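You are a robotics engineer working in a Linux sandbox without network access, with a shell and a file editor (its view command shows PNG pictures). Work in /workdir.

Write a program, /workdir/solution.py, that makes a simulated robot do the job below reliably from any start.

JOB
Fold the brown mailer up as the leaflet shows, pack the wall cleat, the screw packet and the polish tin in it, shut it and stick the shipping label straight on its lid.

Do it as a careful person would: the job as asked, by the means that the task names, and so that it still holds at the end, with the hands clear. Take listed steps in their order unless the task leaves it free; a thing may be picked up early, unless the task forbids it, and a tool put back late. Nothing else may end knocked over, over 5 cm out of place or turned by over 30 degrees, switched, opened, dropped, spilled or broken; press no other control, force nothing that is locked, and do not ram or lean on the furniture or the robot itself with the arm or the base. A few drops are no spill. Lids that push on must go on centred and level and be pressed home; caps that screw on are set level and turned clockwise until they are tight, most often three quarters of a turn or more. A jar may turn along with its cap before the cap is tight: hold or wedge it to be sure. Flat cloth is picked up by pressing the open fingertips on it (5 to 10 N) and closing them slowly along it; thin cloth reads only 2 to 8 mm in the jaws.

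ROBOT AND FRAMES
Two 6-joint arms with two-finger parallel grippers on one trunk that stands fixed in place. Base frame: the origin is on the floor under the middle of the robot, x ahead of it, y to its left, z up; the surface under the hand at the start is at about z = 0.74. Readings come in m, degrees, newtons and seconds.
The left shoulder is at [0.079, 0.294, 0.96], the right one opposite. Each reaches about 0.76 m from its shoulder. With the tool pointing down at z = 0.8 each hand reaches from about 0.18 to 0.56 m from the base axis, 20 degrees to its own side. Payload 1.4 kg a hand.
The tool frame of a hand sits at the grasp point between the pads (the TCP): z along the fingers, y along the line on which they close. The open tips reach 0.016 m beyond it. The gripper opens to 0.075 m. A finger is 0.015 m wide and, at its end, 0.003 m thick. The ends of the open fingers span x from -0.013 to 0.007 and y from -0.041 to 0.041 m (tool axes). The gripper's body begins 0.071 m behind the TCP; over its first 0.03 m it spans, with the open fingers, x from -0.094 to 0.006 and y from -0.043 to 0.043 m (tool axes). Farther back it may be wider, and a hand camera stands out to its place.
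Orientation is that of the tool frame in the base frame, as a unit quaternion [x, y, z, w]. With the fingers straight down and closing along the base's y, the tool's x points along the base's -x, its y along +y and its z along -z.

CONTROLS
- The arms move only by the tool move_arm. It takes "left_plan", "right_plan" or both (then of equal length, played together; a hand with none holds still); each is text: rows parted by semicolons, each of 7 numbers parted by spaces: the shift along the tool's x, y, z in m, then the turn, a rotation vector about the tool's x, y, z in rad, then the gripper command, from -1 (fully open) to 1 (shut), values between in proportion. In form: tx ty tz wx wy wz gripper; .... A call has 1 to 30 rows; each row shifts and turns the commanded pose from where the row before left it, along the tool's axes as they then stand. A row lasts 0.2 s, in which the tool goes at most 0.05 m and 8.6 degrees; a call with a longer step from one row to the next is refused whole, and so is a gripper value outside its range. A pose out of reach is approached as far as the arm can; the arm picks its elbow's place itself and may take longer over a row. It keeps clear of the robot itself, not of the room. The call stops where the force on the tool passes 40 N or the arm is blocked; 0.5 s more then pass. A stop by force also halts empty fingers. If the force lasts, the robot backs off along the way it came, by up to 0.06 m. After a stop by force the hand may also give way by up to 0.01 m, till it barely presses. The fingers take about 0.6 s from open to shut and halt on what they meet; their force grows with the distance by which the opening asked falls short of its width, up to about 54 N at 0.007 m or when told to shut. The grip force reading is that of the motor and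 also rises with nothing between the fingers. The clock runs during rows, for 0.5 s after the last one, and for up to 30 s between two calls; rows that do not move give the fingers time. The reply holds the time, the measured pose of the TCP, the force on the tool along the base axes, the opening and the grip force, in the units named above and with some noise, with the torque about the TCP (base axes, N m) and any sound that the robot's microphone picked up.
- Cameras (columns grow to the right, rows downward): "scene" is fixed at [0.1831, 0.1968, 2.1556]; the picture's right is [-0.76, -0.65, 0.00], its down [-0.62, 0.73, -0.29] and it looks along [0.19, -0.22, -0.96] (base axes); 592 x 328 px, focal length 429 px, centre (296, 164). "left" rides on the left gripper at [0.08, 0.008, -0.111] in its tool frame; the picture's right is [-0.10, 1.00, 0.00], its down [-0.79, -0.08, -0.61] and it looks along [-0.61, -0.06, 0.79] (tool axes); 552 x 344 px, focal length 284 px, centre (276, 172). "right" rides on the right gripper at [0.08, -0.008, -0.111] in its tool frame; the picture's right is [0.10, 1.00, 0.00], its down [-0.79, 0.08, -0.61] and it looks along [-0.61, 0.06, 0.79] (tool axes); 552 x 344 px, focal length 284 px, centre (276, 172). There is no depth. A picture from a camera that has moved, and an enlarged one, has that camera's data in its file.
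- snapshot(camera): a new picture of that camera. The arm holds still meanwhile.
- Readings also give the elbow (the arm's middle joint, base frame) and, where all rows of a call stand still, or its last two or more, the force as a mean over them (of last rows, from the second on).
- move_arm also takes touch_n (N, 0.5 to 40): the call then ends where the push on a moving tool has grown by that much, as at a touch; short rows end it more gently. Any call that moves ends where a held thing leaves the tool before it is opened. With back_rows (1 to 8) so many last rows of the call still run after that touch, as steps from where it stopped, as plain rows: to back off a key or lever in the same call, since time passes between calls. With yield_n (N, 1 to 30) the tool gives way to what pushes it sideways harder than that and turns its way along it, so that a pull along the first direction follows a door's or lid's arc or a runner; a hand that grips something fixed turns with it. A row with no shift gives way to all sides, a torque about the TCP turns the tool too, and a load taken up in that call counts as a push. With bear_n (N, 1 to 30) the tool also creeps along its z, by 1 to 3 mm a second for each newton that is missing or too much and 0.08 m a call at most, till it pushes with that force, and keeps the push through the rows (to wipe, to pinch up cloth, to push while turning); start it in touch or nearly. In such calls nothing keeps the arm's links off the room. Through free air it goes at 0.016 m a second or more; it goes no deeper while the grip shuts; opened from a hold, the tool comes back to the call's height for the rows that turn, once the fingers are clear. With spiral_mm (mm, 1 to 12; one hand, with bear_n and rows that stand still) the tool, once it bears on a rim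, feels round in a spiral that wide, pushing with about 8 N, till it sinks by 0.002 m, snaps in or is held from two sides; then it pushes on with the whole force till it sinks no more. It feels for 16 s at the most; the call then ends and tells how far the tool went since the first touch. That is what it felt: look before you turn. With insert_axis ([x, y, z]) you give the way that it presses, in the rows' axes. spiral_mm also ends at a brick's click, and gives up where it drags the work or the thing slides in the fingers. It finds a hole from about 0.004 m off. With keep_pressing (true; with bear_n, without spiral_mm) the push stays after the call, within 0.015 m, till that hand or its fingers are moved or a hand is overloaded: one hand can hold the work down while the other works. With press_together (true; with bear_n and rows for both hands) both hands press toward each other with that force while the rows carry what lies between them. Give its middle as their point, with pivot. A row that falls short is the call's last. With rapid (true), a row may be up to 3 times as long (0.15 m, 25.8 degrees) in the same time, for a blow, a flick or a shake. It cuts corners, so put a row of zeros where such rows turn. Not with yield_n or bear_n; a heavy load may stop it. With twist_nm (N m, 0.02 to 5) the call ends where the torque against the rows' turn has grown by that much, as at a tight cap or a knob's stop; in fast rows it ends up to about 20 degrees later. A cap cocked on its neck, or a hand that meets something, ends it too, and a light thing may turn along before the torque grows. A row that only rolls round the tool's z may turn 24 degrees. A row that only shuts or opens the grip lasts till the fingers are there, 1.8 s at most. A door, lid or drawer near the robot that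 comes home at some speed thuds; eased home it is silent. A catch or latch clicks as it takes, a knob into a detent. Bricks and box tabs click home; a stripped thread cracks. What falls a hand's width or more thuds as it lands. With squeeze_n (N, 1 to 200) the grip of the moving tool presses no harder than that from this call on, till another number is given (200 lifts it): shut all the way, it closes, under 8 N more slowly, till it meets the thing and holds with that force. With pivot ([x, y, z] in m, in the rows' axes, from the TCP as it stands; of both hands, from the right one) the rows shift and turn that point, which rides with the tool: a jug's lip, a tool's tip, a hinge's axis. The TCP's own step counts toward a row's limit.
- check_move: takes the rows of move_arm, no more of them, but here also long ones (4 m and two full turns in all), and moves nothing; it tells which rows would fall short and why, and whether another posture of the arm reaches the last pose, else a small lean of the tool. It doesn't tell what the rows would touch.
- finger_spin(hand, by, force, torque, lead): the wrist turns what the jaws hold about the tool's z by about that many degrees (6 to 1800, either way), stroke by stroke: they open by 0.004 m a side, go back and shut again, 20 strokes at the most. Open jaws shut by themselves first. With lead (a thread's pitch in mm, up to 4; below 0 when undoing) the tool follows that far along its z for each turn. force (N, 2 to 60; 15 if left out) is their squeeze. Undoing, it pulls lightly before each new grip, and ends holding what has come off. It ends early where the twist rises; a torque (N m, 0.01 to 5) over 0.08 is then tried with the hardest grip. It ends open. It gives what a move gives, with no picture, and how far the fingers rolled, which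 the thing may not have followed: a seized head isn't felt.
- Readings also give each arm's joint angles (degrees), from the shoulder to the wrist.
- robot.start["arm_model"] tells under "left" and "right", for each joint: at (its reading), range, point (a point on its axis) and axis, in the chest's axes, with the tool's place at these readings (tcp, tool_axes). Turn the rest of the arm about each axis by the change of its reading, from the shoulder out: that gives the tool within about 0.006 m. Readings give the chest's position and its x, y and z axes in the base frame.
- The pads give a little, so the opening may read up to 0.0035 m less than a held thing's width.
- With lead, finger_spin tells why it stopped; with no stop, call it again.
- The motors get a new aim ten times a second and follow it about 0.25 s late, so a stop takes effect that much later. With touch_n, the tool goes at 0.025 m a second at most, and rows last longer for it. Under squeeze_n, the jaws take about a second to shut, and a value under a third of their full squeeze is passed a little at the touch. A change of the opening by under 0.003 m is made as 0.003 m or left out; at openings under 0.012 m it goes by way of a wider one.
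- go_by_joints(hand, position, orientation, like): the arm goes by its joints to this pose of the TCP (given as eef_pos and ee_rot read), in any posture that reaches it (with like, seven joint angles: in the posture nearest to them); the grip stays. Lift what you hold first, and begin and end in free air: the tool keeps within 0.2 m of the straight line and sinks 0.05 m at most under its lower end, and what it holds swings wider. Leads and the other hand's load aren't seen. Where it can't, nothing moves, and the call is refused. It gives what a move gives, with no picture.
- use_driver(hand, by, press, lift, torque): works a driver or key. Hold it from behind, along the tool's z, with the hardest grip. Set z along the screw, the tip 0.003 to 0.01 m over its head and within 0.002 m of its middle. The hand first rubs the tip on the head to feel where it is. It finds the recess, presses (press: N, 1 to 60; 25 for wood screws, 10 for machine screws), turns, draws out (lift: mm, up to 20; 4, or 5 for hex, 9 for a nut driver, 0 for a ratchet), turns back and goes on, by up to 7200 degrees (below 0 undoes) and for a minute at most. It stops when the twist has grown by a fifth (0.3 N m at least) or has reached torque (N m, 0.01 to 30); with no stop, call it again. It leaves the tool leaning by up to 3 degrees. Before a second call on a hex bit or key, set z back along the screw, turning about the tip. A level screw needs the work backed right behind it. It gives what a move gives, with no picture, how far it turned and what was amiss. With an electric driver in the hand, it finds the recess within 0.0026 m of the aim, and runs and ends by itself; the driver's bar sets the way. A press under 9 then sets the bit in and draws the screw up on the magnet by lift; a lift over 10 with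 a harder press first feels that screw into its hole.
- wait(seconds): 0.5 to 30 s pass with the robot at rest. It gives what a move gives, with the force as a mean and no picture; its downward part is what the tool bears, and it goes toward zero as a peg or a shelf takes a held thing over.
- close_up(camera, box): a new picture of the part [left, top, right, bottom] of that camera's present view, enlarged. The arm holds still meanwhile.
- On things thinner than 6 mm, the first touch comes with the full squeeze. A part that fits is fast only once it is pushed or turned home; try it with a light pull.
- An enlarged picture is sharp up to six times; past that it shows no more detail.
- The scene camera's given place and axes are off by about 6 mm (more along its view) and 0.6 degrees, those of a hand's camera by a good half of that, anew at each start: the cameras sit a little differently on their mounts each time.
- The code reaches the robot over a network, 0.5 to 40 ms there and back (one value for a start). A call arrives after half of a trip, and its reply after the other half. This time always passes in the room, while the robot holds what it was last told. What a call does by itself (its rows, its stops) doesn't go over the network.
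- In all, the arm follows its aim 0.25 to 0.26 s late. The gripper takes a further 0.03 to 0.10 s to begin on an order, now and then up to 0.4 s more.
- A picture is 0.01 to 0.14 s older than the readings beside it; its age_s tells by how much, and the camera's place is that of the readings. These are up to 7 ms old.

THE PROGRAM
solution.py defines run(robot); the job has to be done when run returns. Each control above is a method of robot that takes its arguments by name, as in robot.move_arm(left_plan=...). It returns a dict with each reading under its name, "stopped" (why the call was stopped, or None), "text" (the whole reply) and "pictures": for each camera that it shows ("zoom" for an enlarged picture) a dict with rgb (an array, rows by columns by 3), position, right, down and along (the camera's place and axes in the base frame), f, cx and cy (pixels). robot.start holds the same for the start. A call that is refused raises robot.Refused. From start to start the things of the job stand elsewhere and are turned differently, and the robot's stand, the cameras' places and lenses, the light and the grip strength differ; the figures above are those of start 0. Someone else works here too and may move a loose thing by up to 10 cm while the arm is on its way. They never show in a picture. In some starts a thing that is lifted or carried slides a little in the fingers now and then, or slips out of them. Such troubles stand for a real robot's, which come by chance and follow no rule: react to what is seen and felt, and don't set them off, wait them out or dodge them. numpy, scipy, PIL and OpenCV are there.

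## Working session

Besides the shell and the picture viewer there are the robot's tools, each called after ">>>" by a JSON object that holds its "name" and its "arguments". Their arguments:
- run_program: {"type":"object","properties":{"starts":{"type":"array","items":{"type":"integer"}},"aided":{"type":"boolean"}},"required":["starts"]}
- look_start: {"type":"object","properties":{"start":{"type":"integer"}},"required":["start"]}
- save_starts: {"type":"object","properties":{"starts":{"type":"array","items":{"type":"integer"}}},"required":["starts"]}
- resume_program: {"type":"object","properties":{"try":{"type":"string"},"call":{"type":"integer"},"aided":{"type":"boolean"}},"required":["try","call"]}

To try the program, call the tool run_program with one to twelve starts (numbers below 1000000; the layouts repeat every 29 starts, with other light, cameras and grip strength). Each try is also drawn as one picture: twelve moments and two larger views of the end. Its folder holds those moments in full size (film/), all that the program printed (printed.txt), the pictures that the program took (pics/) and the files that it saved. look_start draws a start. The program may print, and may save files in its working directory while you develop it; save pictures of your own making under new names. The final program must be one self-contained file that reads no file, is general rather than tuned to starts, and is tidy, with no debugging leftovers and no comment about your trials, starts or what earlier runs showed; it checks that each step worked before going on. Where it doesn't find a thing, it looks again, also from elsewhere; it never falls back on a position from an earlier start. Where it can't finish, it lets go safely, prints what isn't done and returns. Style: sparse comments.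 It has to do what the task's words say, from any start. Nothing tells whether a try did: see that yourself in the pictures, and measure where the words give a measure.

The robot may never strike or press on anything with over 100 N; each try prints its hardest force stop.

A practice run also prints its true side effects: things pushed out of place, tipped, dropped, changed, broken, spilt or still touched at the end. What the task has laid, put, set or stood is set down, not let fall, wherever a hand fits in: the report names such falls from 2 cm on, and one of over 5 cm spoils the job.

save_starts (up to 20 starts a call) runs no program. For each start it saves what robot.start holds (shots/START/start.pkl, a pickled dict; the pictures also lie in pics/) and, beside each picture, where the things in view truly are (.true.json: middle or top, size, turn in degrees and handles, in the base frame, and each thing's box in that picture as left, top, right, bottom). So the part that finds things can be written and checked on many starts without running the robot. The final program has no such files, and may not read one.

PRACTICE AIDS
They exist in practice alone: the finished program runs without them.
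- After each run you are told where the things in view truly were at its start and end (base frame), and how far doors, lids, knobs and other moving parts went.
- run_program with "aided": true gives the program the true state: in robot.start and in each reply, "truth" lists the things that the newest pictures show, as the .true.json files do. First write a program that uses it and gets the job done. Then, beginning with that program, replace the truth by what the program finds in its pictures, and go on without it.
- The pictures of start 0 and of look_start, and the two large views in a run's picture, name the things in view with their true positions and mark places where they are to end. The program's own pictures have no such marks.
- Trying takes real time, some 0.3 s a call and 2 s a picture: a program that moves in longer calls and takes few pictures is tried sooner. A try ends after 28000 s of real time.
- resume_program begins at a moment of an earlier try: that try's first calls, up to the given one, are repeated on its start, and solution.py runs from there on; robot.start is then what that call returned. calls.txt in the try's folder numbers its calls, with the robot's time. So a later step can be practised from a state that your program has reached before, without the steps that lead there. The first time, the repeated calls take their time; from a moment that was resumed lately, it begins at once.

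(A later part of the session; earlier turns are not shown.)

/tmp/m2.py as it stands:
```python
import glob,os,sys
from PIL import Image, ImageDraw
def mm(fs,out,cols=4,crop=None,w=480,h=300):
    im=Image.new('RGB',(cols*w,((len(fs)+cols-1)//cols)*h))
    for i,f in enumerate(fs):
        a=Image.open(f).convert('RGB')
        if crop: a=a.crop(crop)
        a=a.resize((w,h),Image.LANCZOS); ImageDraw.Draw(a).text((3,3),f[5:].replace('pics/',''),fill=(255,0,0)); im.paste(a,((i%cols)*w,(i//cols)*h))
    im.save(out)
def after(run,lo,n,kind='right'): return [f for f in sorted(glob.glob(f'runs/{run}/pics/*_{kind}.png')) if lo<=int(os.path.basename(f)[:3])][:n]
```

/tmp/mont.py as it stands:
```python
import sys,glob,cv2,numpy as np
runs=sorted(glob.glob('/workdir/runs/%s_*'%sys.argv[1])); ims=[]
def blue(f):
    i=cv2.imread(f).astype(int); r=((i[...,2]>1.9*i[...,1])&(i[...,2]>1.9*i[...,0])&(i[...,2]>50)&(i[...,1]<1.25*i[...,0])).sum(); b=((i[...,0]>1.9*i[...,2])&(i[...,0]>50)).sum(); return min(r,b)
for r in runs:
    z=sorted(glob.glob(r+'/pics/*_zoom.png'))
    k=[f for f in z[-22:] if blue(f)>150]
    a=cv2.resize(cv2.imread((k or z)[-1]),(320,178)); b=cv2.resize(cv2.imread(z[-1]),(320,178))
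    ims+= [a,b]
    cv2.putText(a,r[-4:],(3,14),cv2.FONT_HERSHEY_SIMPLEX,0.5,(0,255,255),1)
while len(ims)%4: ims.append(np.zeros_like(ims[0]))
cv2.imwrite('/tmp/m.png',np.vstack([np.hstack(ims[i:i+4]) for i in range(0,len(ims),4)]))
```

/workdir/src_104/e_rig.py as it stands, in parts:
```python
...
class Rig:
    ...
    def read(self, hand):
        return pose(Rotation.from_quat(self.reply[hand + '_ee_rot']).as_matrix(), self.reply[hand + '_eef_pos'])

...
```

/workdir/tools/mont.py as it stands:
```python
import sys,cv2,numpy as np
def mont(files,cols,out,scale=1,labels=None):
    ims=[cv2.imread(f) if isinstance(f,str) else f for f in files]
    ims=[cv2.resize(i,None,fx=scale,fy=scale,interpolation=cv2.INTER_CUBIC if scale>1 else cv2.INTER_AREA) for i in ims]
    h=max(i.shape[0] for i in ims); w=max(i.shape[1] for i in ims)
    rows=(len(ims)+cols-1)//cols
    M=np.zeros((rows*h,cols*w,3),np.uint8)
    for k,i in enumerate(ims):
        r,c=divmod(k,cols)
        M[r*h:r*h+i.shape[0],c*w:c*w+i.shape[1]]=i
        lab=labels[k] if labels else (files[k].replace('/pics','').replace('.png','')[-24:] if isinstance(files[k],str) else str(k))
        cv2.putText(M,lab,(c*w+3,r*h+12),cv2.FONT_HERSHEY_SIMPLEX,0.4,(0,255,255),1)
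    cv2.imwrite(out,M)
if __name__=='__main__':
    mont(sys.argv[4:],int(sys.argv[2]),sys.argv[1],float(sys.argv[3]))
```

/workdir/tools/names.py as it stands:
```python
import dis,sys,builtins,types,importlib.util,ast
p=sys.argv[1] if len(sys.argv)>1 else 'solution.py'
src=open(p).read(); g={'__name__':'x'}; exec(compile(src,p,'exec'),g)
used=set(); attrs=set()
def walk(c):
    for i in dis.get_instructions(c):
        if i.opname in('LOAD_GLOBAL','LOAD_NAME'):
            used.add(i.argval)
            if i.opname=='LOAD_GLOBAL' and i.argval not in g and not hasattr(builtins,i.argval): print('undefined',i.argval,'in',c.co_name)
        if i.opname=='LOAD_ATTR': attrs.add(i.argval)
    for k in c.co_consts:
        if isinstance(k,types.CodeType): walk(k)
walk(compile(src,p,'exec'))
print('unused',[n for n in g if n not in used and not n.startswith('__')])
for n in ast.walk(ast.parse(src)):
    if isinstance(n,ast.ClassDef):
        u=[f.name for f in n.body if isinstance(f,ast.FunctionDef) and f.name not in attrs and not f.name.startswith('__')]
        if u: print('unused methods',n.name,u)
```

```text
truly, parts that move: brown mailer right inner wall turns from 90 (shut) to 0 (open) degrees: 0 at the start, -0.1 to 110.4 on the way, 97.5 at the end; brown mailer right wall top turns from 90 (shut) to 0 (open) degrees: 0 at the start, -0.1 to 98.2 on the way, 81.8 at the end; brown mailer right outer wall turns from 90 (shut) to 0 (open) degrees: 0 at the start, 0 to 90.4 on the way, 89.7 at the end; brown mailer right front ear turns from 90 (shut) to 0 (open) degrees: -0 at the start, -35.5 to 172 on the way, 89.6 at the end; fence lock lever turns from 0 (shut) to 75 (open) degrees: -0 at the start, -0 to -0 on the way, -0 at the end; brown mailer right back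 ear turns from 90 (shut) to 0 (open) degrees: 0 at the start, 0 to 172 on the way, 89.6 at the end; brown mailer right lid wing turns from 90 (shut) to 0 (open) degrees: 0 at the start, 0 to 172 on the way, 92.9 at the end; brown mailer left inner wall turns from 90 (shut) to 0 (open) degrees: 0 at the start, 0 to 106.7 on the way, 99.1 at the end
The mailer is folded, packed, shut and labelled.

start 2073: the program ran to its end; ended at 1029 s after 602 calls; force stops 2, the hardest at 40 N; side effects: none; picture: runs/104_start2073/film.png
truly, at the start (base frame, m): brown mailer middle [0.339, 0.052, 0.741], turned -116.0 degrees; wall cleat middle [0.228, 0.311, 0.748], turned -141.0 degrees; brown mailer inside top [0.343, 0.05, 0.743], turned -116.0 degrees; screw packet middle [0.509, 0.37, 0.748], turned -59.0 degrees; polish tin middle [0.509, 0.192, 0.748], turned -177.0 degrees; shipping label middle [0.248, -0.387, 0.815], turned -108.0 degrees; brown mailer right outer wall middle [0.278, -0.072, 0.741], turned to 0.0 degrees (shut 90.0, open 0.0); brown mailer right wall top middle [0.262, -0.106, 0.741], turned to 0.0 degrees (shut 90.0, open 0.0); brown mailer right front ear middle [0.193, -0.021, 0.741], turned to -0.0 degrees (shut 90.0, open 0.0); brown mailer right inner wall middle [0.245, -0.14, 0.741], turned to 0.0 degrees (shut 90.0, open 0.0); brown mailer right back ear middle [0.371, -0.108, 0.741], turned to 0.0 degrees (shut 90.0, open 0.0); brown mailer front wall middle [0.25, 0.096, 0.741], turned to 0.0 degrees (shut 90.0, open 0.0); brown mailer back wall middle [0.429, 0.007, 0.741], turned to -0.0 degrees (shut 90.0, open 0.0); brown mailer left front ear middle [0.308, 0.211, 0.741], turned to -0.0 degrees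 (shut 90.0, open 0.0); brown mailer right lid wing middle [0.466, -0.142, 0.741], turned to 0.0 degrees (shut 90.0, open 0.0); brown mailer left outer wall middle [0.4, 0.175, 0.741], turned to 0.0 degrees (shut 90.0, open 0.0)
truly, at the end (base frame, m): brown mailer middle [0.431, -0.005, 0.741], turned -70.0 degrees; shipping label middle [0.269, -0.396, 0.815], turned -109.0 degrees; label feeder middle [0.285, -0.401, 0.777], turned -106.0 degrees; brown mailer left wall top middle [0.397, 0.089, 0.811], turned to 80.8 degrees (shut 90.0, open 0.0); brown mailer left outer wall middle [0.396, 0.092, 0.776], turned to 89.7 degrees (shut 90.0, open 0.0); brown mailer left inner wall middle [0.398, 0.085, 0.778], turned to 98.5 degrees (shut 90.0, open 0.0); brown mailer right front ear middle [0.431, -0.112, 0.775], turned to 89.6 degrees (shut 90.0, open 0.0); brown mailer right wall top middle [0.466, -0.099, 0.811], turned to 82.1 degrees (shut 90.0, open 0.0); brown mailer right outer wall middle [0.467, -0.102, 0.776], turned to 89.7 degrees (shut 90.0, open 0.0); brown mailer right lid wing middle [0.462, -0.09, 0.782], turned to 92.5 degrees (shut 90.0, open 0.0); brown mailer right inner wall middle [0.464, -0.096, 0.777], turned to 97.3 degrees (shut 90.0, open 0.0); fence lock lever middle [0.54, 0.56, 0.935], turned to -0.0 degrees (shut 0.0, open 75.0); brown mailer front wall middle [0.369, -0.028, 0.776], turned to 89.3 degrees (shut 90.0, open 0.0); brown mailer tuck flap middle [0.372, -0.027, 0.775], turned to 88.9 degrees (shut 90.0, open 0.0); brown mailer lid middle [0.431, -0.005, 0.808], turned to 90.7 degrees (shut 90.0, open 0.0); brown mailer back wall middle [0.492, 0.017, 0.776], turned to 91.1 degrees (shut 90.0, open 0.0)
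truly, parts that move: brown mailer right outer wall turns from 90 (shut) to 0 (open) degrees: 0 at the start, 0 to 90.4 on the way, 89.7 at the end; brown mailer right wall top turns from 90 (shut) to 0 (open) degrees: 0 at the start, 0 to 98.3 on the way, 82.1 at the end; brown mailer right front ear turns from 90 (shut) to 0 (open) degrees: -0 at the start, -54.4 to 172 on the way, 89.6 at the end; brown mailer right inner wall turns from 90 (shut) to 0 (open) degrees: 0 at the start, 0 to 110.4 on the way, 97.3 at the end; brown mailer right back ear turns from 90 (shut) to 0 (open) degrees: 0 at the start, 0 to 172 on the way, 89.6 at the end; brown mailer front wall turns from 90 (shut) to 0 (open) degrees: 0 at the start, 0 to 153.8 on the way, 89.3 at the end; brown mailer back wall turns from 90 (shut) to 0 (open) degrees: -0 at the start, -0.1 to 92 on the way, 91.1 at the end; brown mailer left front ear turns from 90 (shut) to 0 (open) degrees: -0 at the start, -54.4 to 172 on the way, 89.6 at the end
Looking again, as the wall cleat is no longer where it was
Looking again, as stopped in row 1 (left hand): the force on the tool passed its limit at 40 N (the readings are from after the stop); the commanded pose is now the measured one
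Looking again, as stopped in row 2 (right hand): the force on the tool passed its limit at 40 N (the readings are from after the stop); the commanded pose is now the measured one
Letting go, as a pose was out of reach
Not done: sticking on the label
```

```bash
cd /workdir; python3 /tmp/mont.py 104; python3 - <<'E'
exec(open('/tmp/m2.py').read())
fs=sorted(glob.glob('runs/104_start2073/pics/*.png'))[-12:]
mm(fs,'/tmp/a.png',4)
E
tail -n 62 runs/104_start2073/calls.txt | tr '\n' ';'
```

```text
541 932.9 s close_up;542 936.9 s move_arm;543 936.9 s snapshot;544 940.9 s move_arm;545 942.7 s move_arm;546 943.7 s wait;547 943.7 s snapshot;548 946.9 s move_arm;549 949.2 s move_arm;550 952.8 s move_arm;551 955.1 s move_arm;552 957.2 s move_arm;553 957.2 s close_up;554 957.3 s snapshot;555 957.5 s close_up;556 959.6 s move_arm;557 960.7 s wait;558 960.7 s snapshot;559 964.9 s move_arm;560 966.6 s move_arm;561 967.5 s move_arm;562 967.5 s snapshot;563 968.5 s move_arm;564 969.4 s move_arm;565 972.5 s move_arm;566 973.3 s move_arm;567 974.6 s move_arm;568 976.3 s move_arm;569 979.9 s move_arm;570 980.6 s go_by_joints;571 981.3 s go_by_joints;572 983.1 s move_arm;573 984.1 s wait;574 984.1 s snapshot;575 985.5 s move_arm;576 986.2 s move_arm;577 987.2 s wait;578 987.2 s snapshot;579 992.4 s move_arm;580 994.1 s move_arm;581 994.1 s snapshot;582 995.1 s move_arm;583 996.0 s move_arm;584 999.3 s move_arm;585 1001.6 s move_arm;586 1003.1 s move_arm;587 1008.0 s move_arm;588 1009.4 s move_arm;589 1010.1 s go_by_joints;590 1010.1 s close_up;591 1013.9 s move_arm;592 1015.1 s move_arm;593 1016.0 s move_arm;594 1016.9 s move_arm;595 1016.9 s close_up;596 1017.0 s snapshot;597 1023.0 s move_arm;598 1023.7 s move_arm;599 1025.0 s move_arm;600 1026.8 s move_arm;601 1028.7 s move_arm;602 1029.4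 s go_by_joints;
```

View /tmp/m.png

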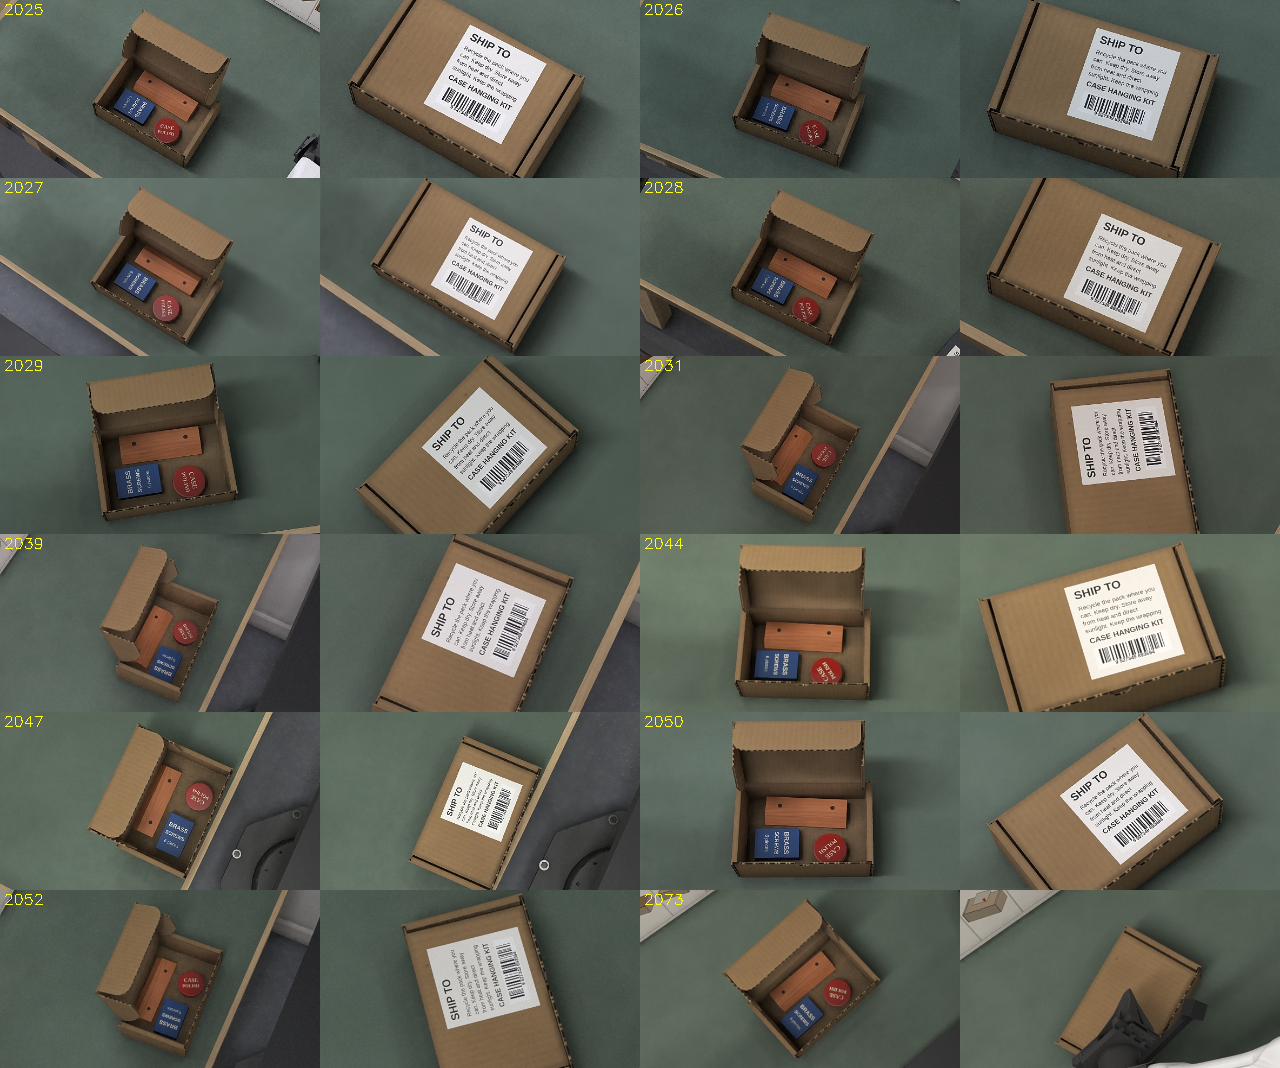

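View /tmp/a.png

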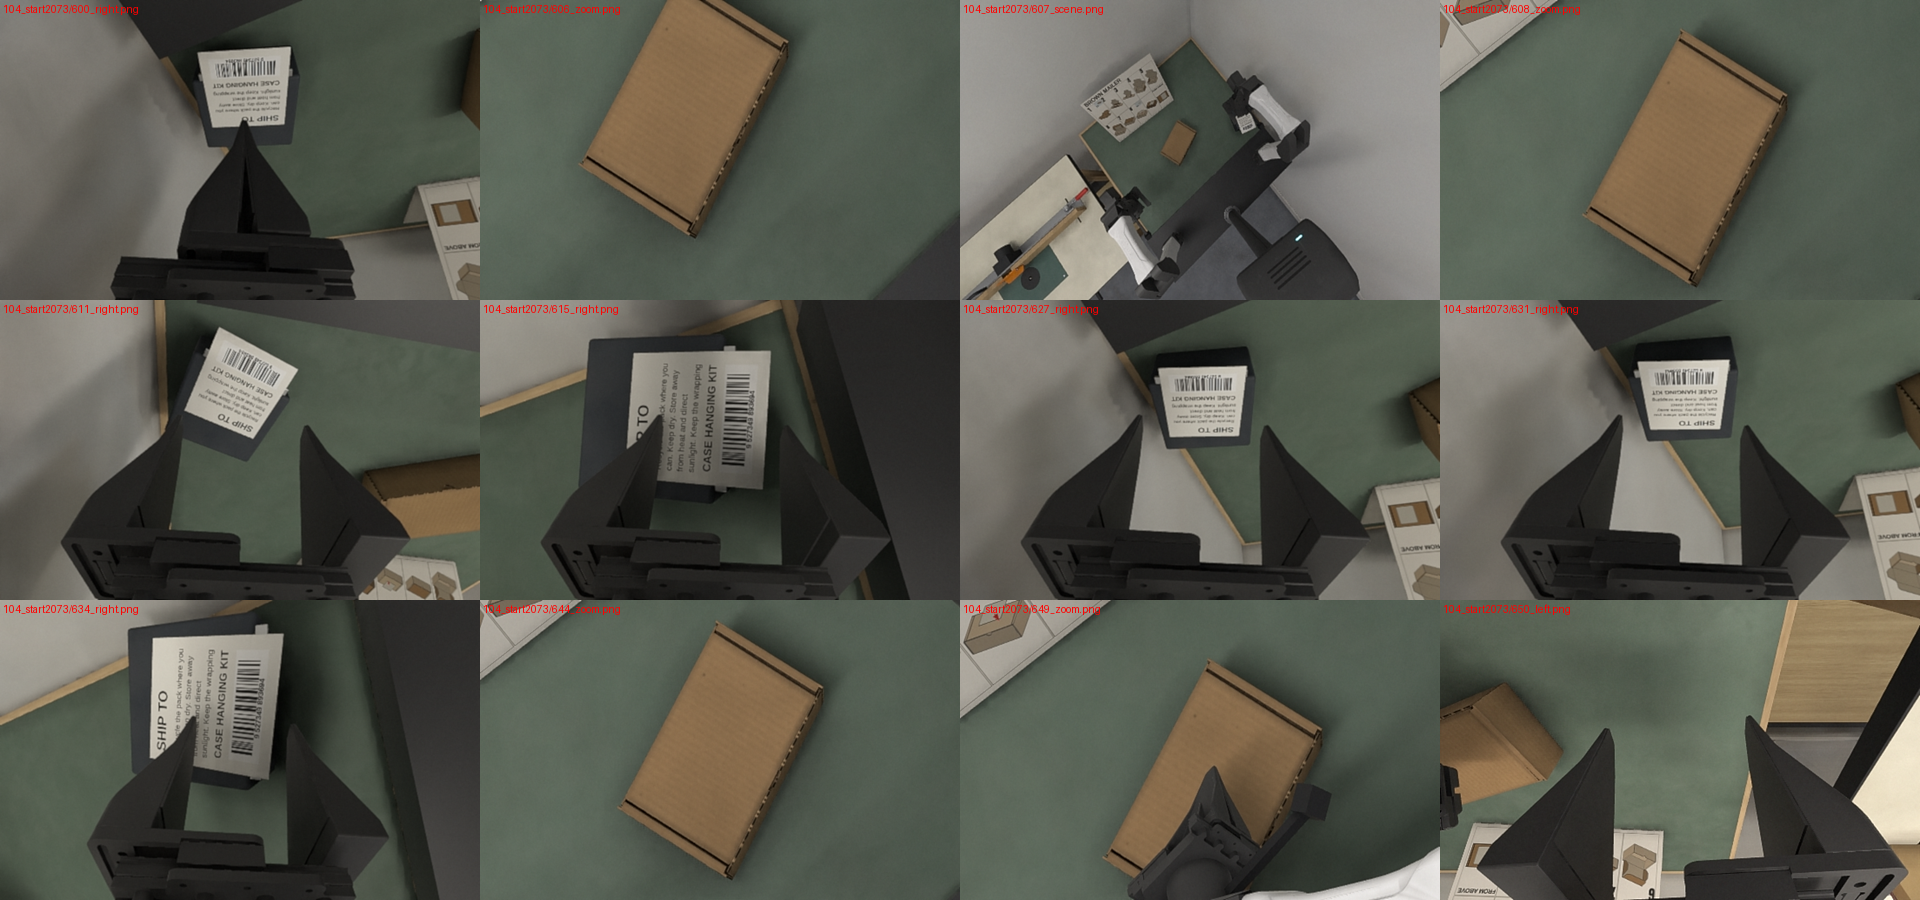

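```bash
cd /workdir && cmp solution.py final_104.py && echo same && python3 tools/names.py; python3 -m py_compile solution.py && echo compiles; wc -l solution.py; grep -nE "open\(|pickle|truth|imwrite|\.save\(|np\.load|imread" solution.py | head; echo ---; grep -nE "#" solution.py | head -60; echo ---; grep -nE "print\(" solution.py
```

```text
same
unused ['run']
compiles
2525 solution.py
---
119:# ---------------------------------------------------------------- arms
122:CORNER = vec(5, 0, 16) * MM  # where leaning fingertips touch
232:# ---------------------------------------------------------------- the mailer's shape
366:# ---------------------------------------------------------------- seeing
368:MAT = vec(77, 90, 81)  # the colour to which the table's green mat is balanced
729:        self.left = self.right + np.clip(ys[-1] - ys[0], *MAT_WIDTH)  # the side bench may hide that edge
748:# ---------------------------------------------------------------- moving
854:                    self.play({forced[2]: [(aim[forced[2]], self.grip[forced[2]])] * 3})  # the resting hand takes its hold again
1015:# ---------------------------------------------------------------- getting one's bearings
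1129:# ---------------------------------------------------------------- laying out the work
1131:PIVOT = vec(0, 60, 0) * MM  # the flat blank turns about this point in the least room
1299:# ---------------------------------------------------------------- folding
1301:SETTING = 9  # seconds that a crease is held for it to keep most of its fold
1349:        self.yaw = 97  # the tip's lower corner leads
1378:            if self.beyond() > 0:  # the table's edge is in the way
1448:    outward = side.mailer.way(side.s, 0) * 6 * MM  # the ear may lean out
1491:    slide(rig, mailer, place @ pose(None, vec(-6, -16, 0) * MM), *HANDS)  # the swings push the blank on by this much
1566:    hold_down(other, other.facing(8, 5), 50, -57)  # this finger also backs the wall
1574:    side.go(jaws(155, -50, -70, -150), rest=1)  # the ear may stand splayed out
1600:    for tilt in (9, 12, 15):  # the other hand tips the blank, so that the finger gets under its edge
1690:# ---------------------------------------------------------------- sliding, carrying and packing
1692:SURE = 0.7  # how well a shape must fit for an item to count as found
1694:# where fingertips may bear on the flat blank (mm); on small panels far apart they turn it best
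1696:PRESSES = {15: 0, 9: 0.2, 3: 0.5, 27: 0.6}  # leans of the fingers and how unwelcome each is
1805:                if norm(place[:3, 3] - bench.sightings.get(name, 0)) > 0.006:  # else a closer look may know better
1853:    for roll in (0, 4, -4):  # a finger that is off the table slides up the cleat's bevel
1988:# ---------------------------------------------------------------- shutting
2090:# ---------------------------------------------------------------- labelling
2093:FOLD = -16.7  # where the label's free end bends (mm from its middle)
2094:SIDEWAYS = 12  # the fingertips keep this near the label's middle line, or only its corner folds up (mm)
2095:CREEP = 6 * MM  # how far the label's edge slides on before it sticks
2113:        shallow = min(self.depth, (wide * cosd(slope) - 10) / sind(slope))  # keeps the upper finger off the feeder
2253:# ---------------------------------------------------------------- the job
2408:        with contextlib.suppress(Trouble):  # the holding arm may hide too much of it
2503:# each step, what it does and how often it may be begun
2518:            except Exception as trouble:  # whatever went wrong, the hands have to let go
---
1153:def footprint(name, place):
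1160:    return [footprint(other, place) for other, place in bench.items.items() if other != name]
1229:    feet = footprint(name, place) + shifts[:, :, None]
1263:        return self.room(footprint(name, place)) > 0 and best_grasp(self.rig, name, place, self.box, LEANS[name])
1272:            foot = footprint(name, place)
2274:            print(f'Looking again, as {trouble}')
2519:                print(f'Letting go, as {trouble}')
2523:            print('Not done: ' + ', '.join(what for _, what, _ in STEPS[count:]))
2525:    print('The mailer is folded, packed, shut and labelled.')
```

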